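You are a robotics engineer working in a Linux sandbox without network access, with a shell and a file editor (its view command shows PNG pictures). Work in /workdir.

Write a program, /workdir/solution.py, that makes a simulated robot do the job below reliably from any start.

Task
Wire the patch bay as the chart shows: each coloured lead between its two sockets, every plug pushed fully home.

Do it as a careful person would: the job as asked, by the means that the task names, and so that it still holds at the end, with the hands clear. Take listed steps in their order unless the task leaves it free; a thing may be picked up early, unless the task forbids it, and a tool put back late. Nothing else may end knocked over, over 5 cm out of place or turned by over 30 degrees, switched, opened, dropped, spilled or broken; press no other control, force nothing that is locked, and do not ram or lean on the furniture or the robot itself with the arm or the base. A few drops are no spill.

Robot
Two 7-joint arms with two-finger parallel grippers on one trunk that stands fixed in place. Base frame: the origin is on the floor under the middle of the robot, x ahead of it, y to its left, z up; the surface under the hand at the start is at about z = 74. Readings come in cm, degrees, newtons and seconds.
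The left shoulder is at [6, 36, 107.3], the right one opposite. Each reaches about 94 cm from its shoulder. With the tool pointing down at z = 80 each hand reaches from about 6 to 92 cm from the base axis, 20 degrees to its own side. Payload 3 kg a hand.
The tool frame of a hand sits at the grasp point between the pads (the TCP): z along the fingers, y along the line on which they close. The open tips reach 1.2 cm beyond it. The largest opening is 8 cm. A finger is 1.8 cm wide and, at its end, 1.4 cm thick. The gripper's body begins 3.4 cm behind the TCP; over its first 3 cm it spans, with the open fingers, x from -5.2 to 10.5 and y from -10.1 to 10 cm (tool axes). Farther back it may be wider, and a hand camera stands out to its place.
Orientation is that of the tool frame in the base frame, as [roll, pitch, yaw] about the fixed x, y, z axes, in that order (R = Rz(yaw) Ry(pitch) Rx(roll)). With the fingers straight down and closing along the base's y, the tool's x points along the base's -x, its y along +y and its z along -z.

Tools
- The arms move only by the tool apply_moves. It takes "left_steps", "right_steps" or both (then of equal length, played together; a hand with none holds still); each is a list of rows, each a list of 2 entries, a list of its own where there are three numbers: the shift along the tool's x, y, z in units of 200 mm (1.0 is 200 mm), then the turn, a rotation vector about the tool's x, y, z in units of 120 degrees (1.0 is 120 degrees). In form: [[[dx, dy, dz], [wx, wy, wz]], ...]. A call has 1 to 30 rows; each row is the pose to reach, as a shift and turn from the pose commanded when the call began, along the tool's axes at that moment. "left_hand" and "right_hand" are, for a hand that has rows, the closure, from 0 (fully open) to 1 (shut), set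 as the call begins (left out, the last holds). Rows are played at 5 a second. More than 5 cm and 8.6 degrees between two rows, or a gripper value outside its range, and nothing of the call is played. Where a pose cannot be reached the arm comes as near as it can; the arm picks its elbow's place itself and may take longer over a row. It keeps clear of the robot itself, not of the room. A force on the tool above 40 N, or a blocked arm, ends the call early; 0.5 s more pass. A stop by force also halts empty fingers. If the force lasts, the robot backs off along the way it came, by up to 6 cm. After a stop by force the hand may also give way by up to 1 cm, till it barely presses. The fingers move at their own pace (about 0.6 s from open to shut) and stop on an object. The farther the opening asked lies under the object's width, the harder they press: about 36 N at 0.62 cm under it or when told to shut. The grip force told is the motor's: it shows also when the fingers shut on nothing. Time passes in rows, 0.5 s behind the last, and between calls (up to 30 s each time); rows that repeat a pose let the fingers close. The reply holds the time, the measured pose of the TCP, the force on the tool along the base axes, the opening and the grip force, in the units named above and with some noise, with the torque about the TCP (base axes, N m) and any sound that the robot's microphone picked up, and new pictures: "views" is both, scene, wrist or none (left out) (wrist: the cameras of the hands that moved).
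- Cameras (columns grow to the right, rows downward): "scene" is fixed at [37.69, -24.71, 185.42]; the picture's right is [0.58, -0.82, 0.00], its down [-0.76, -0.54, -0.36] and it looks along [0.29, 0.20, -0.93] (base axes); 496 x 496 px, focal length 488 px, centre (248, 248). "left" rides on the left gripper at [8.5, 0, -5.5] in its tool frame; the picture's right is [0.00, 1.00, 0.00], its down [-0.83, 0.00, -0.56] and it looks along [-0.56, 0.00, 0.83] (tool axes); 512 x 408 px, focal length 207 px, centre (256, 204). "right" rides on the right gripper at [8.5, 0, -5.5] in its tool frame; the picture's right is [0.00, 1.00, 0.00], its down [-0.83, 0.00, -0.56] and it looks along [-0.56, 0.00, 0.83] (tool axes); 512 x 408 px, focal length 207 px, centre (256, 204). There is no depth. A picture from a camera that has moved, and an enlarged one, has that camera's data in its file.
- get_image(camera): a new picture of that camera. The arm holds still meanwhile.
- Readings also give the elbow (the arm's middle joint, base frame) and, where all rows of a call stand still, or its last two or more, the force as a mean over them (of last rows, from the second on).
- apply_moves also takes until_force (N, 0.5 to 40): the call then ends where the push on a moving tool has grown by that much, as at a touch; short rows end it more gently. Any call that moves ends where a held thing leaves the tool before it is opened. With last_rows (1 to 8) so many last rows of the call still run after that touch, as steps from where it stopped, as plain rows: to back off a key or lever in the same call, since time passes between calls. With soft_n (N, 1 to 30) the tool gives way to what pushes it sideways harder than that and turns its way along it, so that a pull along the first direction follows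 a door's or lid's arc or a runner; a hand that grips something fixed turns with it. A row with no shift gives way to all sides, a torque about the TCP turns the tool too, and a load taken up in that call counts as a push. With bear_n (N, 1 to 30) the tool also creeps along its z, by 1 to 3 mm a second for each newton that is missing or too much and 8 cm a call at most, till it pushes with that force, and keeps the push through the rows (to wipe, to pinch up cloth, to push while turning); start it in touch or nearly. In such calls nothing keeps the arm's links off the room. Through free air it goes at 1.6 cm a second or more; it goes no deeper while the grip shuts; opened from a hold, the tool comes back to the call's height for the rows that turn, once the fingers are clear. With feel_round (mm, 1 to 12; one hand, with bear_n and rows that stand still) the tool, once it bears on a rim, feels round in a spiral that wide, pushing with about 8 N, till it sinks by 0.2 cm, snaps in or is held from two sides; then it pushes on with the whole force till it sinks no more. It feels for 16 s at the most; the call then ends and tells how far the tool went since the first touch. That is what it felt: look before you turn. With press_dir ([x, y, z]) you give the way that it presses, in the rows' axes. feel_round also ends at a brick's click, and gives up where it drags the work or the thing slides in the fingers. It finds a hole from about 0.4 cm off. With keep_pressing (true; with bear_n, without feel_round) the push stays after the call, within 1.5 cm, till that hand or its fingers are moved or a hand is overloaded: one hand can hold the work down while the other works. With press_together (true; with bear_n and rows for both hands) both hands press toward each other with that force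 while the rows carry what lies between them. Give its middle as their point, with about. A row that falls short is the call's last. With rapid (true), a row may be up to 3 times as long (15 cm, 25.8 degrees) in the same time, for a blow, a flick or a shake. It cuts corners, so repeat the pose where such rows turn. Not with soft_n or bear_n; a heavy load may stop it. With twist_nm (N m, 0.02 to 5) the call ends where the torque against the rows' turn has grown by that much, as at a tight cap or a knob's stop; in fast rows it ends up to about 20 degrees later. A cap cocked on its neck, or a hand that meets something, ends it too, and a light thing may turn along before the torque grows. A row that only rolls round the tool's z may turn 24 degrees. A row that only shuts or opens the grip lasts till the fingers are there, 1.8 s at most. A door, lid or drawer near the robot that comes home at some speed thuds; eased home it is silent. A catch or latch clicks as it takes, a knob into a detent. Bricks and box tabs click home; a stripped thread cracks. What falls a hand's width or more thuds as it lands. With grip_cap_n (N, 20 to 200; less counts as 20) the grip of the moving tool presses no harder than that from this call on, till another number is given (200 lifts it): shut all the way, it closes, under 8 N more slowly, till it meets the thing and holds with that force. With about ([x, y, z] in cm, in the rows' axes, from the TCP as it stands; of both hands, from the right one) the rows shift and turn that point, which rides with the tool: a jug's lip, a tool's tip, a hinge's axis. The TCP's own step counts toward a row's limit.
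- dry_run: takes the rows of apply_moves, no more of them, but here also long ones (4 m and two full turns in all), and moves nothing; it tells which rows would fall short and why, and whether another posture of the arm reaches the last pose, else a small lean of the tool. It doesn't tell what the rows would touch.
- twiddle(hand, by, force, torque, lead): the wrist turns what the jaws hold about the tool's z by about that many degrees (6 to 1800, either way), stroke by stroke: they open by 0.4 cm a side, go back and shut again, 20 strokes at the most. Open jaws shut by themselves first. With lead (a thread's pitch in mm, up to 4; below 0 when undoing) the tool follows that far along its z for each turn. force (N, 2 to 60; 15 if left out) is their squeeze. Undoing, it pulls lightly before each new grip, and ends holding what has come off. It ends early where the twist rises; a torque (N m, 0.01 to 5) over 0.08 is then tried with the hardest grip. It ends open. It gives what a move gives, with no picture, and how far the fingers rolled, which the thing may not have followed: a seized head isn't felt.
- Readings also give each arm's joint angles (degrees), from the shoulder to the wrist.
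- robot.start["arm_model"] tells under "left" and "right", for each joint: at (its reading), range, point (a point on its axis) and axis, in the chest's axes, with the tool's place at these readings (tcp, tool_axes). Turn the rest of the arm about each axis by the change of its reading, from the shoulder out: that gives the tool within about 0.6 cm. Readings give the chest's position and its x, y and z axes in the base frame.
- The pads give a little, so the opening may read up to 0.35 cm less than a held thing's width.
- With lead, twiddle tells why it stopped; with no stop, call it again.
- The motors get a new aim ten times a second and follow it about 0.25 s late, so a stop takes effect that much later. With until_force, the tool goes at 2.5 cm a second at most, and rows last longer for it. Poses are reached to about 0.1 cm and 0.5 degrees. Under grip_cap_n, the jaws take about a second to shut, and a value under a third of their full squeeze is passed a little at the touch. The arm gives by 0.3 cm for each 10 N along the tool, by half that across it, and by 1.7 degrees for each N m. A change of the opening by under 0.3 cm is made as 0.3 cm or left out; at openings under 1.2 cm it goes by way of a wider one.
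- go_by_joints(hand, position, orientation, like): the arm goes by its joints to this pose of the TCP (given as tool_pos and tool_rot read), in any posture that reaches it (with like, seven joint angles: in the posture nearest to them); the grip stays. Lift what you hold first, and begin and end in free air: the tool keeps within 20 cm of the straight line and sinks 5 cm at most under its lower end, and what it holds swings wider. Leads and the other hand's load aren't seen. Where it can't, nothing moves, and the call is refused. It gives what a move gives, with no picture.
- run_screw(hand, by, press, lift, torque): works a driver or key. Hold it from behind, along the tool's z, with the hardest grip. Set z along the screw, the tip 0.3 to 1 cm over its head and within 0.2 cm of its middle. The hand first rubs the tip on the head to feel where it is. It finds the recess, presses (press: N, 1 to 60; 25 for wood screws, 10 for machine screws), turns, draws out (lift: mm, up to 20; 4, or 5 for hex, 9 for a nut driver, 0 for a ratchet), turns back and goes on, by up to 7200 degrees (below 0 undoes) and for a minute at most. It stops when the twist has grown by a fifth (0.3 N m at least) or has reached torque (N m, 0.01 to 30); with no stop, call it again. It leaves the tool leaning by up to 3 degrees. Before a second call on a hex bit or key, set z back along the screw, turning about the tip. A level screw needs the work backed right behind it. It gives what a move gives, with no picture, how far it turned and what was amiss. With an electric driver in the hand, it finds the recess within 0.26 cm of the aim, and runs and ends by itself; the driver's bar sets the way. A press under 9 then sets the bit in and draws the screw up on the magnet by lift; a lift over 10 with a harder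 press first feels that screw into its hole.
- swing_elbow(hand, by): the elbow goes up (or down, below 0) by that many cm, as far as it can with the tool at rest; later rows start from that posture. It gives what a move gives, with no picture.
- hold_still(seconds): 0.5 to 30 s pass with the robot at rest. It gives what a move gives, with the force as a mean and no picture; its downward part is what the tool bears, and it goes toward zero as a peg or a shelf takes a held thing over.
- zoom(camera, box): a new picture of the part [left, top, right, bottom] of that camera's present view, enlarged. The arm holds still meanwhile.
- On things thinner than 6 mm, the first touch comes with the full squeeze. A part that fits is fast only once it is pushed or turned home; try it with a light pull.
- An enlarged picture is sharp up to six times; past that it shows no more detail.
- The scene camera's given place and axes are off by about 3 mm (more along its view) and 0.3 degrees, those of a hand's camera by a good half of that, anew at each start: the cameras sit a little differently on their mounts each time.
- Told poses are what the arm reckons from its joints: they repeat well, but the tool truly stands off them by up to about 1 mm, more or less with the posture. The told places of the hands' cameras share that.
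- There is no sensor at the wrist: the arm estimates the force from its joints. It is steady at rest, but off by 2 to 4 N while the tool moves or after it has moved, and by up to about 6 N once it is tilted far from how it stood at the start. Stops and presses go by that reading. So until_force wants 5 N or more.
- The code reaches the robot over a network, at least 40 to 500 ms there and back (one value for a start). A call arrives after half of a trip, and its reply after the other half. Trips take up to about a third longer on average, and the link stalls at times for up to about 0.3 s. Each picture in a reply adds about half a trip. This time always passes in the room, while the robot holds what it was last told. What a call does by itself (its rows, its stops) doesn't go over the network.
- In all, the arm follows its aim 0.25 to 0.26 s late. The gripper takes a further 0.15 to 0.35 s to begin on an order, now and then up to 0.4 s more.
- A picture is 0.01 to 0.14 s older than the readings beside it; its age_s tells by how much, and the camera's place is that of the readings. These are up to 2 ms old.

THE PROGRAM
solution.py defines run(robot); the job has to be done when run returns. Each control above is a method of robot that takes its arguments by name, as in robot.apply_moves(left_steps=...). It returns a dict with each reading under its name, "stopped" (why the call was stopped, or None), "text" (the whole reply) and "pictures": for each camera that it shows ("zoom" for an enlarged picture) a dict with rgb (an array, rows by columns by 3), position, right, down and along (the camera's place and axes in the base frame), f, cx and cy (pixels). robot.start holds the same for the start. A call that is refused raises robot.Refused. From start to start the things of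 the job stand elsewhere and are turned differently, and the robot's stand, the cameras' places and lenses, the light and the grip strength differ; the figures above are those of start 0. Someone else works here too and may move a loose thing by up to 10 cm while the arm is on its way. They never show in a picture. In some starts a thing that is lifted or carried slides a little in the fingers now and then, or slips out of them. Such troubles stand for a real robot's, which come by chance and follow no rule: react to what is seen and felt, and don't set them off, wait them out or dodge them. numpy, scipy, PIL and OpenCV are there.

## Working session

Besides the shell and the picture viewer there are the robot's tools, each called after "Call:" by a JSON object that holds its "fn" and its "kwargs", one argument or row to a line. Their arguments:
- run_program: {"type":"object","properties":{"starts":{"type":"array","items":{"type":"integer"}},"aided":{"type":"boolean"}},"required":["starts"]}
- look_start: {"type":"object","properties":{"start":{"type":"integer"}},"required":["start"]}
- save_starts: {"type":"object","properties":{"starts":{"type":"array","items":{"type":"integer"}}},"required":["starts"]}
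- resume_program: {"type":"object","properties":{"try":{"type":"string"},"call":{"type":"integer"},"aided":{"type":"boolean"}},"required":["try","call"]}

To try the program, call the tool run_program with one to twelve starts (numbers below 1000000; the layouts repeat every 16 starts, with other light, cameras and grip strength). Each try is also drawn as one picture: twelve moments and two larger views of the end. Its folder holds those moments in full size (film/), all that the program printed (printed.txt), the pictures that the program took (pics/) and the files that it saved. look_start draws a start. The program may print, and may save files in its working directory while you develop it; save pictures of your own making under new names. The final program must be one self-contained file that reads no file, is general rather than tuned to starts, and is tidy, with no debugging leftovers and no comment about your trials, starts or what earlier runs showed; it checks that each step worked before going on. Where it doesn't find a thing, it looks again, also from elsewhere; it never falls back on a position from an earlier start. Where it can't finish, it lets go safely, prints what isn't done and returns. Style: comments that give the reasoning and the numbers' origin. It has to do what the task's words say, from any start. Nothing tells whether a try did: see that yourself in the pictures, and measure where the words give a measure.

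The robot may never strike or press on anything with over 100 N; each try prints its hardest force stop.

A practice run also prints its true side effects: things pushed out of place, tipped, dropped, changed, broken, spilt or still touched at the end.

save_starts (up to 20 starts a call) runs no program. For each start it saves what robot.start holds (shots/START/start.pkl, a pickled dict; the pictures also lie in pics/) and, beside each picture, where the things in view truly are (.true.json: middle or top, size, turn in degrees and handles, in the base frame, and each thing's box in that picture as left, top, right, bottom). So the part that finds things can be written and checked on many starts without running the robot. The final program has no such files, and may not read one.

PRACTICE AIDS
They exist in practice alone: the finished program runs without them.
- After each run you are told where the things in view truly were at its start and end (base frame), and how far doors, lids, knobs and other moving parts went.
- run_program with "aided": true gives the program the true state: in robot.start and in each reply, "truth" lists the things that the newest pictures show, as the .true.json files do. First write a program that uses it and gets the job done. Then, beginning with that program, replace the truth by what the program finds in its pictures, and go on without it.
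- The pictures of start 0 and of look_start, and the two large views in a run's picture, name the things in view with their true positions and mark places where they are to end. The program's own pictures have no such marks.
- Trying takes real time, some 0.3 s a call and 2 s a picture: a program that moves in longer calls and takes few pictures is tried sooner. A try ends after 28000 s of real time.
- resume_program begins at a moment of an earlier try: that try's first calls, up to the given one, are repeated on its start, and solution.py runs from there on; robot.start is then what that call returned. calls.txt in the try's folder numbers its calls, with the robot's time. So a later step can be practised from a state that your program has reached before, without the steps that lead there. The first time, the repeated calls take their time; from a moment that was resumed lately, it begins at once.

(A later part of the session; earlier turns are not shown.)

```bash
cd /workdir && sed -n 236,565p src/70_job.py
```

```text
                              if plug.rating > CLEAR and self.could_lie_there(plug)]
                    if found or colour != wanted:
                        break
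            self.loose[colour] = found + [plug for plug in known if not view.shows(plug.points()).all()
                                          and all(plug.apart(other) > 2 for other in found)]

    def could_lie_there(self, plug):
        """Seated plugs, too, look like lying ones from somewhere; but then they would lie in the bay."""
        inside = self.bay.gap(plug.centre) < 0.3
        on_top = plug.centre[2] > self.bay.origin[2]
        return inside == on_top and all(distance(plug.points(-1, 1), self.bay.socket(socket)[None]) > 1.2
                                        for socket in self.seated)

    def look_for(self, hand, colour, point):
        """Look at the table round a point, from the side away from the bay; gives the view."""
        aside = np.sign(point[1] - self.bay.origin[1]) if self.bay.gap(point) < 12 else SIDE[hand]
        if self.arms.stretch(hand, point + [0, 10 * aside, 0]) > REACH:
            aside = SIDE[hand]
        self.travel(hand, hand_pose([point[0] - 1, point[1] + 10 * aside, CRUISE - 2]), PICK_OPENING)
        view = self.arms.look(hand, point + [2, 0, 0], 16)
        bay, count = refine_bay(view, self.bay, self.marks)
        if count >= 10:
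            self.bay = bay
        self.note_plugs(view, point, colour)
        say('found', hand, [(p.pose.round(1).tolist(), round(float(p.rating), 2)) for p in self.loose[colour]])  #DBG
        return view

    def grip_pose(self, hand, plug, hold, depth, pitch=0, roll=0):
        """The pose that has the plug's axis depth cm beyond the TCP, and the camera on the pin's side."""
        point = plug.centre + hold.along * plug.axis
        # The hand follows a slanting plug only as far as it must to keep the barrel out of the pads.
        pitch += np.clip(plug.pose[4] - np.clip(plug.pose[4], -15, 8), -20, 20)
        pose = hand_pose(point, self.arms.yaw_for(hand, point, plug.axis)[0], pitch, roll)
        return shifted(pose, -depth * tool_axes(pose)[:, 2])

    def intrusion(self, points, sockets, plugs):
        """How deep points are in the table, the bay, plugs in these sockets or these loose ones."""
        over_panel = self.bay.local(points)[:, 2]
        depths = [TABLE - points[:, 2], np.minimum(CHEEK + 0.1 - over_panel, 0.2 - self.bay.gap(points))]
        for socket in sockets:
            apart = np.linalg.norm((points - self.bay.socket(socket))[:, :2], axis=1)
            depths.append(np.minimum(BARREL_HALF - BOOT_END + 0.4 - over_panel, 1.4 - apart))
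        depths += [0.4 - plug.clearance(points) for plug in plugs]
        return max(np.max(depths), 0.0)

    def best_grip(self, hand, plug, hold, sockets, others):
        """Cost, pose and opening of the best grip: a higher, leaning or narrower one may clear what is near."""
        others = [other for other in others if 1.0 < plug.apart(other) < 14]
        options = []
        for pitch, roll, play in itertools.product((0, -8), (0, -4, 4, -8, 8, -13, 13), (1.55, 0.75)):
            opening = hold.width + play
            points = hand_points(opening) @ tool_axes(self.grip_pose(hand, plug, hold, 0, pitch, roll)).T
            # The pads' ends are 1.2 cm beyond the TCP, so 0.95 is the last depth that holds.
            for depth in (0.62, 0.73, 0.84, 0.95):
                pose = self.grip_pose(hand, plug, hold, depth, pitch, roll)
                awkward = 2 * (depth - 0.62) + 0.04 * (abs(roll) - pitch) + 0.5 * (play < 1)
                options.append((8 * self.intrusion(pose[:3] + points, sockets, others) + awkward, pose, opening))
            if options[0][0] == 0:
                break
        return min(options, key=lambda option: option[0])

    def plan_grip(self, hand, plug, hold):
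        return self.best_grip(hand, plug, hold, self.seated, sum(self.loose.values(), []))

    def giver_cost(self, hand, point, colour):
        """What speaks against this hand picking at that point and the other one plugging in."""
        picking = self.arms.stretch(hand, point)
        plugging = self.arms.stretch(OTHER[hand], self.bay.socket(self.open_sockets(colour)[0]))
        return HOPELESS * (picking > REACH) + DETOUR * (plugging > REACH) + 0.1 * max(picking, plugging)

    def pick_cost(self, hand, colour, plug, hold, view):
        point = plug.centre + hold.along * plug.axis
        # Any lead's colour where the fingers come down means a cord in their way.
        sweep = grid(np.linspace(-0.9, 0.9, 5), np.linspace(-2.4, 2.4, 17))
        sweep = point + sweep[np.abs(sweep[:, 1]) > hold.width / 2 + 0.3] @ [plug.axis, np.cross(UP, plug.axis)]
        cords = max((view.sample(view.paint(c), sweep[None]) > 0.8).mean() for c in HUES)
        failed = sum(np.linalg.norm(place - point) < 1.2 for place in self.shunned)
        grip = self.plan_grip(hand, plug, hold)[0]
        hopeless = grip > TIGHT or failed >= 2 or self.arms.yaw_for(hand, point, plug.axis)[1] < 5
        cost = grip + min(40 * cords, 3) + 10 * failed + 100 * max(0.55 - plug.rating, 0) + HOPELESS * hopeless
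        if hold is BY_PIN and colour not in self.caught:
            return cost + self.giver_cost(hand, point, colour)
        stretch = self.arms.stretch(hand, point)
        return cost + DETOUR + {BY_BARREL: 1, BY_CORD: 3, BY_PIN: 9}[hold] + HOPELESS * (stretch > REACH) + 0.1 * stretch

    def choose_pick(self, colour):
        """Look for the lead where it is expected, then all over; gives hand, plug, hold and a view."""
        x, y, _ = self.bay.origin
        places = [np.array([px, y + dy, TABLE]) for px, dy in
                  ((45, 0), (62, 28), (62, -30), (43, 24), (43, -24), (x, 4), (x, -4), (72, 38), (72, -42))]
        anchor = self.anchor(colour)
        if anchor is not None:
            places = [place for place in places if np.linalg.norm(place - anchor) < 42]
        if colour in self.expected:
            places.sort(key=lambda place: np.linalg.norm(place - self.expected[colour]))
            places.insert(0, self.expected[colour])
        best = HOPELESS, None
        for place in places:
            looker = min(HANDS, key=lambda hand: self.giver_cost(hand, place, colour))
            view = self.look_for(looker, colour, place)
            plugs = [plug for plug in self.loose[colour] if view.shows(plug.points()).all()]
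            if anchor is None and any(cord_entry(view, colour, plug, self.bay) is not None for plug in plugs):
                self.caught.add(colour)
            for hand, plug, hold in itertools.product(HANDS, plugs, (BY_PIN, BY_BARREL, BY_CORD)):
                cost = self.pick_cost(hand, colour, plug, hold, view) + (hand != looker)
                if cost < 60: say('cost', round(cost, 1), hand, hold.name, plug.centre)  #DBG
                if cost < best[0]:
                    best = cost, (hand, plug, hold, view)
            if best[0] < DETOUR or sum(p.rating > 0.55 for p in self.loose[colour]) >= 1 + (anchor is None):
                break
        if best[1] is None:
            raise Blocked(f"no {colour} plug was found that the fingers can get at")
        return best[1]

    def pick(self, hand, colour, plug, hold, wide):
        """Close the fingers on the plug; gives its pose as found from close by."""
        arms = self.arms
        self.expected[colour] = plug.centre
        self.shunned.append(plug.centre + hold.along * plug.axis)
        self.loose[colour] = [other for other in self.loose[colour] if plug.apart(other) > 1.0]
        above = self.grip_pose(hand, plug, BY_PIN, 11.0)
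        self.travel(hand, shifted(above, -1.2 * plug.axis), PICK_OPENING)
        plug = fix_plug(wide, arms.look(hand, plug.centre + 0.9 * plug.axis, 5.5), colour, plug)
        say('fixed', plug.pose, plug.rating)  #DBG
        if plug.rating < CLEAR - 0.1:
            raise Trouble(f"the {colour} plug is not where it was")
        # Within the measuring error of lying flat, the table's height is the better figure.
        if (plug.centre + BY_PIN.along * plug.axis)[2] < TABLE + BARREL_R + 0.2 and plug.pose[4] > -15:
            plug = Plug(np.r_[plug.pose[:2], TABLE + BARREL_R, plug.pose[3], 0], plug.rating)
        cost, pose, opening = self.plan_grip(hand, plug, hold)
        pose[3] = above[3] + wrap(pose[3] - above[3])
        # Lower than 5 cm up the hand could meet the bay, had that been moved; so it feels its way.
        over = shifted(pose, 5.2 * UP)
        arms.move({hand: [shifted(pose, 7.0 * UP), over]}, 2.0, openings={hand: opening})
        arms.arrive(hand, over)
        touched = arms.move({hand: [shifted(pose, z * UP) for z in (1.2, 0.9, 0.6, 0.3, 0)]}, 0.5, until_force=10)
        say('grip', hold.name, pose, round(cost, 2), round(opening, 1), 'touched', touched, arms.pose(hand)[2])  #DBG
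        if touched and arms.pose(hand)[2] > pose[2] + 0.35:
            raise Trouble(f"something is in the way of the {colour} plug")
        self.take(hand, hold)
        say('width', arms.width(hand))  #DBG
        if not -0.15 < arms.width(hand) - hold.width < 0.25:
            arms.grip(hand, opening)
            raise Trouble(f"the fingers missed the {colour} plug's {hold.name}")
        self.shunned.pop()
        return plug

    def take(self, hand, hold):
        self.holds[hand] = hold
        self.arms.grip(hand, 0)

    def check_hold(self, hand, colour):
        if self.arms.width(hand) < self.holds[hand].width - 0.25:
            raise Trouble(f"the {colour} plug has slipped out of the fingers")

    # ---- carrying and laying down

    def anchor(self, colour):
        """Where the lead is plugged in already, if it is."""
        return next((self.bay.socket(socket) for socket, c in self.seated.items() if c == colour), None)

    def free_spot(self, colour, wish, taken=()):
        """A place near the wished one, in front of the bay, that is clear of other leads."""
        clutter = [part for c, plugs in self.loose.items() if c != colour
                   for plug in plugs for part in (plug.points(), plug.cord())]
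        clutter = np.vstack(clutter + [[place] for place in taken] + [[self.bay.origin]])
        anchor = self.anchor(colour)

        def cost(spot):
            lying = spot + np.arange(0, 9, 2)[:, None] * [1, 0, 0]
            taut = 0 if anchor is None else max(np.linalg.norm((spot - anchor)[:2]) - TETHER, 0)
            return (np.linalg.norm((spot[:2] - wish)) + 3 * max(8 - distance(lying, clutter), 0)
                    + 3 * max(13 - self.bay.gap(spot), 0) + 20 * taut)

        return min(grid(np.arange(NEAR_X, 60, 2), wish[1] + np.arange(-20, 21, 2), [TABLE]), key=cost)

    def hang(self, hand, colour, plug):
        """Lift the lead until it hangs free; near the bay with a feel for a cord that is caught."""
        arms = self.arms
        start = arms.pose(hand)
        top = hand_pose([*start[:2], HANG], start[3])
        if self.bay.gap(plug.cord()).min() < 5:
            # A tug of about 8 N would drag the bay.
            if arms.move({hand: [shifted(start, 2 * UP), at_height(top, TABLE + 28)]}, 1.5, until_force=6):
                self.caught.add(colour)
                self.put_back(hand, start)
                raise Trouble(f"the {colour} cord is caught")
        arms.move({hand: [shifted(arms.pose(hand), 2.0 * UP), top]}, 3.5)
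        self.check_hold(hand, colour)

    def draw_out(self, hand, colour, plug, view):
        """Lift a lead whose cord runs under the bay.

        A level pull would drag the bay along.  A pull straight up at its edge (up to 13 N) eases
        that edge and lets the cord slide out.  The edge hangs on the cord meanwhile and follows
        the hand, so the hand steers it back wherever it drifts.
        """
        arms, home = self.arms, self.bay
        entry = cord_entry(view, colour, plug, home)
        say('RECOVER entry', entry)  #DBG
        if entry is None:
            entry = min(plug.cord()[::-1], key=lambda point: max(home.gap(point), 0.5))
        start = arms.pose(hand)
        slack = (entry - start[:3]) * [1, 1, 0]
        # The pull tips the plug, which leaves the cord about 1.5 cm behind the fingers.
        outside = entry + 1.5 * home.outward(entry)
        pose = hand_pose([*outside[:2], TABLE + max(0.8 * np.linalg.norm(slack), 8)], start[3])
        arms.move({hand: [shifted(start, 0.2 * slack + 4.5 * UP), pose]}, 2.0)
        edge = home.local(entry)[:2]
        while pose[2] < HANG:
            pose[2] = min(pose[2] + 3.5, HANG)
            arms.move({hand: [pose]}, 1.2)
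            self.check_hold(hand, colour)
            pull = -arms.force(hand)[2]
            if pull > 4:
                self.track_bay(arms.look(hand))
                drift = self.bay.world(edge) - home.world(edge)
                say('RECOVER draw', pose, arms.force(hand), drift)  #DBG
                if drift[2] > 3.5 or pull > 25:
                    self.put_back(hand, start)
                    raise Trouble(f"the {colour} cord is stuck under the bay")
                pose[:2] -= np.clip(drift[:2], -3, 3)
        self.track_bay(arms.look(hand, self.bay.origin, 18))
        say('RECOVER drawn', self.bay.pose - home.pose, arms.force(hand))  #DBG
        self.caught.discard(colour)

    def bring(self, hand, spot, stage, other_path):
        """Carry the hanging lead round the bay's corner and lower it, so that its far plug
        lands at spot and falls over pointing away from the bay."""
        start, other = self.arms.pose(hand), OTHER[hand]
        # The stiff cord comes down about 8 cm behind the fingers.
        over = hand_pose([spot[0] - 8, spot[1], HANG])
        corner = hand_pose([min(start[0], over[0] + 6), start[1], HANG])
        self.arms.move({hand: [corner, over, stage], other: [self.arms.pose(other), *other_path]},
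                       3.5, openings={other: PASS_OPENING})

    def lay_out(self, hand, colour):
        """Lay a hanging lead along the front of the bay, where either hand can take one end."""
        start = self.arms.pose(hand)
        outward = np.array([0, SIDE[hand], 0])
        end = self.free_spot(colour, [max(self.bay.origin[0] - 23, NEAR_X + 3), self.bay.origin[1] + 15 * SIDE[hand]])
        # The far plug lands first and trails behind; 36 cm stretch the cord nearly straight.
        over = hand_pose([*(end - 36 * outward)[:2], HANG], -90 * SIDE[hand])
        low = hand_pose(end + 3.8 * UP, over[3])
        self.travel(hand, hand_pose([over[0], start[1], HANG], (start[3] + over[3]) / 2))
        self.travel(hand, over)
        self.arms.move({hand: [shifted(low, 22 * UP - 10 * outward), shifted(low, 3 * UP)]}, 3.5)
        self.release(hand, low)
        self.loose[colour] = []
        self.expected[colour] = end if self.giver_cost(hand, end, colour) < DETOUR else end - 33 * outward

    def put_down(self, hand, colour):
        """Lay the held plug on the table in front of the bay, pointing away from it, and leave it."""
        anchor = self.anchor(colour)
        if anchor is None:
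            wish = [max(self.bay.origin[0] - 25, NEAR_X + 3), self.arms.pose(hand)[1]]
            spot = self.free_spot(colour, wish, [self.expected[colour]])
        else:
            spot = self.free_spot(colour, anchor[:2] - [TETHER, 0])
        if self.holds[hand] is END_ON:
            # It hangs pin down: slanted, it can only fall over one way.
            low = hand_pose(spot + [5.0, 0, 4.6], 0, 40)
        else:
            low = hand_pose(spot + 2.0 * UP)
        self.travel(hand, shifted(low, 6 * UP))
        self.release(hand, low)
        self.expected[colour] = spot

    def put_back(self, hand, pose):
        self.arms.move({hand: [shifted(pose, 8 * UP)]})
        self.release(hand, shifted(pose, 2 * UP))

    def release(self, hand, low):
        self.arms.move({hand: [low]}, 0.5, until_force=8)
        self.arms.grip(hand, PASS_OPENING)
        self.arms.move({hand: [shifted(low, 6 * UP), hand_pose([*low[:2], CRUISE + 3], low[3])]})

    # ---- the handover

    def watch_pose(self, hand, target):
        """From here the hand's camera looks level at a target in the other hand, clear of its body."""
        return hand_pose(target + [0, 14 * SIDE[hand], -1], -90 * SIDE[hand], -45)

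    def measure_hold(self, hand, colour):
        """Pose of the plug in this hand (tool axes), as the other hand's camera sees it."""
        self.check_hold(hand, colour)
        pose, by_pin = self.arms.pose(hand), self.holds[hand] is BY_PIN
        middle = pose[:3] + tool_axes(pose) @ ([-2.0, 0, 2.6] if by_pin else [0, 0, 3.2])
        centre, axis, rating = held_plug(self.arms.look(OTHER[hand], middle, 4.5), colour,
                                         pose[:3], tool_axes(pose), by_pin)
        if rating < 0.22:
            raise Trouble(f"the {colour} plug can't be seen in the {hand} hand")
        return centre, axis

    def hand_over(self, giver, colour):
        """Pass the plug to the other hand, which stands watching; gives the pose in which that one shows it."""
        arms, taker = self.arms, OTHER[giver]
        centre, axis = self.measure_hold(giver, colour)
        sag = np.degrees(np.arctan2(axis[2], axis[0]))
        if not (-70 < sag < 15 and -4.8 < centre @ axis < -2.2):
            raise Trouble(f"the {colour} plug has shifted in the fingers")
        # The hands lean toward each other by the same angle, with their cameras underneath.
        stage, watch = arms.pose(giver), arms.pose(taker)
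        lean = -45 + sag / 2
        give = hand_pose(stage[:3] + [0, 2 * SIDE[giver], 0], -90 * SIDE[giver], lean)

        def reach(short, above):
            pose = hand_pose(give[:3] + tool_axes(give) @ (centre + (END_ON.along - short) * axis),
                             -90 * SIDE[taker], lean)
            return shifted(pose, -above * tool_axes(pose)[:, 0])

        # The taker comes from above, over the cord, once the giver's body has swung out of the way.
        arms.move({giver: [0.3 * stage + 0.7 * give, give],
                   taker: [at_height(watch, reach(8, 4)[2] + 1), reach(8, 4)]}, openings={taker: PICK_OPENING})
        arms.arrive(giver, give)
        give = arms.pose(giver)
        grasp = reach(0, -0.2)
        for opening in (PICK_OPENING, 1.8, 3.5):
            # The last stretch is sideways, so that the fingers' edges comb the cord off the barrel.
            arms.move({taker: [reach(3, 2.2), reach(0, 2.0), grasp]}, 1.4, openings={taker: opening})
            arms.arrive(taker, grasp)
            self.take(taker, END_ON)
            say('took', arms.width(taker), arms.now[taker + '_force'], arms.now[giver + '_force'])  #DBG
            SNAP(self, taker)  #DBG
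            # With the cord pinched beside it, the barrel would squirt out under the push.
            if abs(arms.width(taker) - END_ON.width) < 0.13:
                break
            arms.grip(taker, 3.5)
            arms.move({taker: [reach(0, 2.0), reach(3, 2.2)]}, 1.4)
        else:
```

```bash
cd /workdir && cat src/10_geom.py src/20_view.py src/30_bay.py src/40_chart.py dbg.py
```

```text
"""Wire a patch bay as its chart shows, with two arms.

A plug lies flat but has to go in upright, and the hand is too bulky to work
sideways over the panel.  So one hand (the giver) lifts each plug by its pin and
passes it to the other (the taker), which holds the barrel end-on and pushes it
home.  Units are cm, degrees and newtons, in the base frame unless said otherwise.
"""
import collections
import contextlib
import copy
import itertools

import cv2
import numpy as np
from scipy.optimize import least_squares
from scipy.spatial.transform import Rotation

UP = np.array([0.0, 0.0, 1.0])
TABLE = 74.0                    # height of the work top, as given

# The plug, measured in close pictures.  Places along it count from the middle
# of the coloured barrel, positive toward the pin.
BARREL_HALF, BARREL_R = 1.55, 0.7
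PIN_TIP, PIN_R = 4.55, 0.32
BOOT_END, BOOT_R = -2.75, 0.4
SEATED_TOP = 3.24               # the barrel's rear end above the panel, when the plug is fully home

# The bay, measured likewise.  Its frame lies on the panel, midway between the
# sockets, with x toward the back row and y toward socket 1.
COLUMNS, PITCH, ROW_X = 7, 4.08, 4.0
BAY_HALF = np.array([8.1, 16.0])
BAY_HEIGHT, CHEEK = 4.9, 0.2    # the panel above the table, the cheeks above the panel
FRONT, BACK = -1, 1


def unit(v):
    v = np.asarray(v, float)
    return v / np.linalg.norm(v, axis=-1, keepdims=True)


def turn(axis, degrees):
    return Rotation.from_euler(axis, degrees, degrees=True).as_matrix()


def heading(degrees):
    """Level unit vectors at these bearings."""
    a = np.radians(degrees)
    return np.stack([np.cos(a), np.sin(a), np.zeros_like(a)], -1)


def bearing(v):
    return np.degrees(np.arctan2(v[1], v[0]))


def wrap(degrees):
    return (degrees + 180.0) % 360.0 - 180.0


def ramp(x, low, high):
    return np.clip((x - low) / (high - low), 0.0, 1.0)


def grid(*axes):
    """All combinations of the given values, one to a row."""
    return np.stack(np.meshgrid(*axes, indexing="ij"), -1).reshape(-1, len(axes))


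def distance(points, others):
    """Least level distance between two sets of points."""
    return np.linalg.norm((points[:, None] - others)[..., :2], axis=2).min()


class Trouble(Exception):
    """A step did not work; the hands are made safe and it is tried afresh."""


# ---------------------------------------------------------------- pictures

# Colours are told by the tint (log R/G, log B/G), which shadows hardly change.
# For each lead: the tint's direction and its tolerance (degrees), and the strengths
# between which it begins and ends to count.  Wood is a weak orange.
HUES = {"red": (-10, 20, 0.3, 0.85), "orange": (-57, 15, 0.3, 0.9), "yellow": (-84, 13, 0.3, 0.85),
        "green": (-138, 35, 0.15, 0.55), "blue": (138, 35, 0.15, 0.45), "purple": (57, 35, 0.15, 0.5)}


class View:
    """One picture with its camera."""

    def __init__(self, picture):
        self.eye = np.array(picture["position"], float)
        self.axes = np.array([picture[k] for k in ("right", "down", "along")], float)
        self.f = float(picture["f"])
        self.centre = np.array([picture["cx"], picture["cy"]]) - 0.5
        self.grey = picture["rgb"].astype(np.float32).mean(2)
        # The 8 keeps the grain of dark parts from counting as colour.
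        log = np.log(cv2.GaussianBlur(picture["rgb"].astype(np.float32), (0, 0), 0.8) + 8)
        self.light = log.mean(2)
        self.tint = (log[..., [0, 2]] - log[..., [1]]).astype(np.float32)
        self.strength = np.linalg.norm(self.tint, axis=2)
        self.hue = np.degrees(np.arctan2(self.tint[..., 1], self.tint[..., 0]))

    def corrected(self, error):
        """The same picture from a camera that sits off by a shift and a turn in its own axes."""
        view = copy.copy(self)
        view.eye = self.eye + error[:3] @ self.axes
        view.axes = Rotation.from_rotvec(np.radians(error[3:])).as_matrix() @ self.axes
        return view

    def pixel(self, points):
        d = (points - self.eye) @ self.axes.T
        return self.centre + self.f * d[..., :2] / np.maximum(d[..., 2:], 0.1)

    def ray(self, pixels):
        flat = (np.asarray(pixels, float) - self.centre) / self.f
        return flat @ self.axes[:2] + self.axes[2]

    def at_height(self, pixels, z):
        ray = self.ray(pixels)
        return self.eye + ray * (z - self.eye[2]) / ray[..., 2:]

    def scale(self, point):
        """Pixels to the cm at that point."""
        return self.f / max((point - self.eye) @ self.axes[2], 1.0)

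    def shows(self, points, margin=0):
        uv = self.pixel(points)
        size = np.array(self.grey.shape[::-1])
        return ((uv >= margin) & (uv <= size - 1 - margin)).all(-1)

    def sample(self, image, points):
        """Values of an image of this view at a table (rows x columns) of points."""
        uv = self.pixel(points).astype(np.float32)
        return cv2.remap(image, uv, None, cv2.INTER_LINEAR, borderMode=cv2.BORDER_REPLICATE)

    def paint(self, colour):
        """How strongly each pixel has the colour, from 0 to 1."""
        hue, tolerance, weak, full = HUES[colour]
        match = 1 - ramp(np.abs(wrap(self.hue - hue)), 0.75 * tolerance, 1.4 * tolerance)
        return (match * ramp(self.strength, weak, full)).astype(np.float32)


# ----------------------------------------------------------------- the bay

MAP_PX = 10                     # pixels to the cm in flattened pictures of the panel
PATCH = 13                      # half the side of a landmark's patch: a ring and its margin


class Bay:
    """Pose of the bay: x, y, z of its origin, then yaw and the two small tilts."""

    def __init__(self, pose):
        self.pose = np.array(pose, float)
        self.origin, self.yaw = self.pose[:3], self.pose[3]
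        self.axes = turn("zyx", self.pose[3:])

    def world(self, xy):
        return self.origin + np.asarray(xy, float) @ self.axes[:, :2].T

    def local(self, points):
        return (points - self.origin) @ self.axes

    def socket(self, socket):
        return self.world(socket_place(socket))

    def gap(self, points):
        """Level distance of points from the bay's outline, negative inside."""
        over = np.abs(self.local(points)[..., :2]) - BAY_HALF
        return np.linalg.norm(np.maximum(over, 0), axis=-1) + np.minimum(over.max(-1), 0)

    def outward(self, point):
        """Normal of the side that is nearest to a point."""
        place = self.local(point)[:2]
        side = (np.abs(place) - BAY_HALF).argmax()
        return np.sign(place[side]) * self.axes[:, side]

    def flatten(self, view, half):
        """The view as seen square to the panel, half[0] x half[1] cm to each side."""
        x, y = (np.arange(-n, n + 1) / MAP_PX for n in np.round(np.array(half) * MAP_PX))
        points = self.world(grid(x, y)).reshape(len(x), len(y), 3)
        return view.sample(view.grey, points), view.shows(points)


def socket_place(socket):
    row, column = socket
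    return np.array([row * ROW_X, ((COLUMNS + 1) / 2 - column) * PITCH])


def ring_marks():
    """Landmarks (place, patch) for the sockets: bright rings from 0.35 to 0.93 cm."""
    r = np.hypot(*np.mgrid[-PATCH:PATCH + 1, -PATCH:PATCH + 1]) / MAP_PX
    ring = (ramp(r, 0.25, 0.45) - ramp(r, 0.83, 1.03)).astype(np.float32)
    return [(socket_place((row, column)), ring)
            for row in (FRONT, BACK) for column in range(1, COLUMNS + 1)]


def print_marks(view, bay):
    """Landmarks cut from the panel's lettering; they stay in sight when plugs hide the rings."""
    half = np.array([8.5, 15.0])
    flat, _ = bay.flatten(view, half)
    marks = []
    for place in grid([-6.4, -1.6, 1.6, 6.3], (np.arange(COLUMNS) - (COLUMNS - 1) / 2) * PITCH):
        i, j = np.round((place + half) * MAP_PX).astype(int)
        patch = flat[i - PATCH + 3:i + PATCH - 2, j - PATCH:j + PATCH + 1]
        # Bare panel and the dividing line don't fix a place along the row.
        if np.abs(np.diff(patch, axis=1)).mean() > 0.05 * patch.mean():
            marks.append((np.array([i, j]) / MAP_PX - half, patch))
    return marks


def mark_matches(view, bay, marks, reach):
    """For each landmark, its match at all shifts up to reach (cm) from where bay puts it."""
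    half = BAY_HALF + reach + 1.0
    flat, seen = bay.flatten(view, half)
    n = int(round(reach * MAP_PX))
    flat = np.where(seen, flat, flat[seen].mean() if seen.any() else 0).astype(np.float32)
    maps = []
    for place, patch in marks:
        i, j = np.round((place + half) * MAP_PX).astype(int)
        h, w = np.array(patch.shape) // 2 + n
        part = flat[i - h:i + h + 1, j - w:j + w + 1]
        # A faint fixed grain keeps featureless parts from matching by rounding errors.
        grain = np.indices(part.shape).sum(0) % 2
        maps.append(cv2.matchTemplate(part + 4 * grain.astype(np.float32), patch,
                                      cv2.TM_CCOEFF_NORMED))
    return np.array(maps)


def sight_marks(view, bay, marks, reach):
    """Places on the panel and pixels of the landmarks that show near where bay puts them."""
    places, pixels = [], []
    for (place, _), match in zip(marks, mark_matches(view, bay, marks, reach)):
        peak = np.array(np.unravel_index(match.argmax(), match.shape))
        if match.max() > 0.68 and 0 < peak.min() and peak.max() < len(match) - 1:
            weight = np.maximum(match - match.max() + 0.15, 0)
            shift = (np.indices(match.shape) * weight).sum((1, 2)) / weight.sum() - len(match) // 2
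            places.append(place)
            pixels.append(view.pixel(bay.world(place + shift / MAP_PX)))
    return np.array(places), np.array(pixels)


def mark_errors(view, bay, places, pixels):
    """Misfit of sighted landmarks, in units of the 0.03 cm to which they can be found."""
    return (view.pixel(bay.world(places)) - pixels) / view.scale(bay.origin) / 0.03


def unrest(pose):
    """How unlikely a bay's height and tilt are: a cord under it lifts it by 0.4 cm, or 1.5 degrees."""
    return np.r_[(pose[2] - TABLE - BAY_HEIGHT - 0.1) / 0.2, pose[4:] / 0.8]


def refine_bay(view, bay, marks):
    """Fit the pose to the landmarks found near their places; also gives how many agree."""
    for reach in (0.9, 0.4):
        sighted = sight_marks(view, bay, marks, reach)
        if len(sighted[0]) < 4:
            return bay, 0
        fit = least_squares(lambda pose: np.r_[mark_errors(view, Bay(pose), *sighted).ravel(), unrest(pose)],
                            bay.pose, loss="soft_l1")
        bay = Bay(fit.x)
    return bay, int((np.linalg.norm(mark_errors(view, bay, *sighted), axis=1) < 4).sum())


def search_bay(view, near, marks):
    """Look for the bay within 16 cm and 30 degrees of a guess: the landmarks vote."""
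    votes = []
    for change in np.arange(-30, 31, 3):
        guess = Bay([*near.origin[:2], TABLE + BAY_HEIGHT, near.yaw + change, 0, 0])
        match = ramp(mark_matches(view, guess, marks, 16.0), 0.4, 0.8)
        total = sum(cv2.dilate(m, np.ones((5, 5))) for m in match)
        i, j = np.unravel_index(total.argmax(), total.shape)
        shift = (np.array([i, j]) - len(total) // 2) / MAP_PX
        votes.append((total.max(), Bay([*guess.world(shift), guess.yaw, 0, 0])))
    votes.sort(key=lambda vote: -vote[0])
    return max((refine_bay(view, bay, marks) for _, bay in votes[:3]), key=lambda fit: fit[1])


def calibrate(views, bay):
    """Mounting errors of the hand cameras and the bay's pose, from views [(hand, view)] of the rings.

    The cameras sit up to 0.5 cm off their told places, while a socket forgives 0.15.
    Seen from differently turned hands, the rings agree only for the true mounting.
    Also gives the median misfit of the worst view, which is large if the bay moved meanwhile.
    """
    sights = []
    for hand, view in views:
        sighted = sight_marks(view, bay, ring_marks(), 1.3)
        if len(sighted[0]) >= 4:
            sights.append((hand, view, sighted))
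    hands = sorted({hand for hand, _ in views})
    if any(sum(hand == sight[0] for sight in sights) < 2 for hand in hands):
        return {}, bay, np.inf
    spread = np.array([0.12, 0.12, 0.3, 0.15, 0.15, 0.15])      # as given for the cameras

    def parts(x):
        errors = dict(zip(hands, x[6:].reshape(-1, 6)))
        return errors, [mark_errors(view.corrected(errors[hand]), Bay(x[:6]), *sighted)
                        for hand, view, sighted in sights]

    def misfit(x):
        # The marks of one view share the arm's own error, so together they count as about two.
        marks = [error.ravel() * np.sqrt(2 / len(error)) for error in parts(x)[1]]
        return np.concatenate(marks + [unrest(x[:6]), x[6:] / np.tile(spread, len(hands))])

    x = least_squares(misfit, np.r_[bay.pose, np.zeros(6 * len(hands))], loss="soft_l1").x
    errors, marks = parts(x)
    say('calib', [(len(m), np.round(m.mean(0) * .03, 2).tolist()) for m in marks])  #DBG
    return errors, Bay(x[:6]), 0.03 * max(np.median(np.linalg.norm(m, axis=1)) for m in marks)


# --------------------------------------------------------------- the chart

DISC_R = 1.15                   # radius of the chart's discs


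def chart_place(bay):
    """About where the middle of the chart's diagram stands: behind and above the bay."""
    return bay.world([23.0, 0.0]) + 8.0 * UP


def chart_discs(view, radius):
    """Centres (pixels) of round blots of about that radius on white paper."""
    size = 2 * int(2.2 * radius) + 1
    paper = cv2.morphologyEx(view.light, cv2.MORPH_CLOSE, np.ones((size, size)))
    ink = (view.light < paper - 0.25) | (view.strength > 0.35)
    depth = cv2.distanceTransform(ink.astype(np.uint8), cv2.DIST_L2, 5)
    depth = cv2.GaussianBlur(depth, (0, 0), 0.15 * radius)
    peaks = depth == cv2.dilate(depth, np.ones((int(1.5 * radius) | 1,) * 2))
    around = heading(np.arange(0, 360, 15))[:, :2]
    discs = []
    for row, column in np.argwhere(peaks & (depth > 0.35 * radius) & (depth < 1.4 * radius)):
        here = np.array([column, row], float)
        u, v = np.clip(here + 2.1 * depth[row, column] * around, 0,
                       np.array(ink.shape[::-1]) - 1).astype(int).T
        # Only the disc's own line may leave it.
        if ink[v, u].mean() < 0.4 and all(np.linalg.norm(here - d) > radius for d in discs):
            discs.append(here)
    return np.array(discs)


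def read_chart(view, bay):
    """The chart as {colour: [socket, socket]}, or None if it isn't wholly in view."""
    radius = DISC_R * view.scale(chart_place(bay))
    discs = chart_discs(view, radius)
    rows = []
    for first, last in itertools.combinations(discs, 2):
        along = unit(last - first)
        offset = discs - first
        row = discs[np.abs(offset @ [along[1], -along[0]]) < 0.45 * radius]
        row = row[(row - first) @ along > -1]
        row = row[(row - last) @ along < 1]
        if len(row) == COLUMNS:
            row = row[np.argsort(row @ along)]
            steps = np.log(np.diff(row @ along))
            if np.abs(np.diff(steps)).max() < 0.3:
                rows.append(row)
    if len(rows) != 2:
        return None
    # The upper row stands for the outputs at the back; both count from the robot's left.
    rows.sort(key=lambda row: unit(view.ray(row))[:, 2].mean())
    chart = {}
    for name, row in zip((FRONT, BACK), rows):
        rays = view.ray(row)
        if np.cross(rays[0], rays[-1])[2] > 0:
            row = row[::-1]
        for column, (u, v) in enumerate(row.astype(int), 1):
            tint = np.median(view.tint[v - 1:v + 2, u - 1:u + 2].reshape(-1, 2), 0)
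            if np.linalg.norm(tint) > 0.3:
                colour = min(HUES, key=lambda c: abs(wrap(bearing(tint) - HUES[c][0])))
                chart.setdefault(colour, []).append((name, column))
    return chart if chart and all(len(ends) == 2 for ends in chart.values()) else None


import pickle
np.set_printoptions(precision=2, suppress=True, linewidth=200)
CLOCK = [0, 0.0]
def say(*a):
    with open('log.txt', 'a') as f: print('[%d %.0fs]' % tuple(CLOCK), *a, file=f)
def TRACE(arms, name, arguments, reply):
    CLOCK[:] = CLOCK[0] + 1, arms.now['time']
    with open('trace.txt', 'a') as f:
        line = '[%d %.1fs] %s' % (*CLOCK, name[:5])
        for h in HANDS:
            if h + '_steps' in arguments or arguments.get('hand') == h:
                line += ' | %s %s w%.2f F%s J%s' % (h[0], arms.pose(h).round(1).tolist(), arms.width(h), np.round(arms.now[h + '_force']).astype(int).tolist(), np.round(arms.now[h + '_joint angles']).astype(int).tolist())
        extra = [l for l in reply['text'].split('\n') if l and not l.startswith(('left_', 'right_', 'chest', 'time'))]
        print(line, ' / '.join(extra)[:200] if name not in ('zoom', 'get_image') else '', file=f)
    for key, p in reply.get('pictures', {}).items():
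        cv2.imwrite('c%03d_%s.jpg' % (CLOCK[0], key), p['rgb'][..., ::-1], [1, 92])
        pickle.dump({'pic': {k: v for k, v in p.items() if k != 'rgb'}, 'pose': {h: arms.pose(h) for h in HANDS}, 'err': arms.camera_error, 'camera': arguments.get('camera')}, open('c%03d.pkl' % CLOCK[0], 'wb'))
def SNAP(job, hand):
    if job.arms.width(hand) > 1.37 or job.arms.width(hand) < 1.2:
        job.arms.look(hand); job.arms.look(OTHER[hand])
def SNAP2(job, hand):
    job.arms.look(hand)
def HOOK(job, colour):
    pickle.dump((job.bay.pose, job.marks, job.seated), open('final.pkl', 'wb'))
    say('END', len(job.seated))
```

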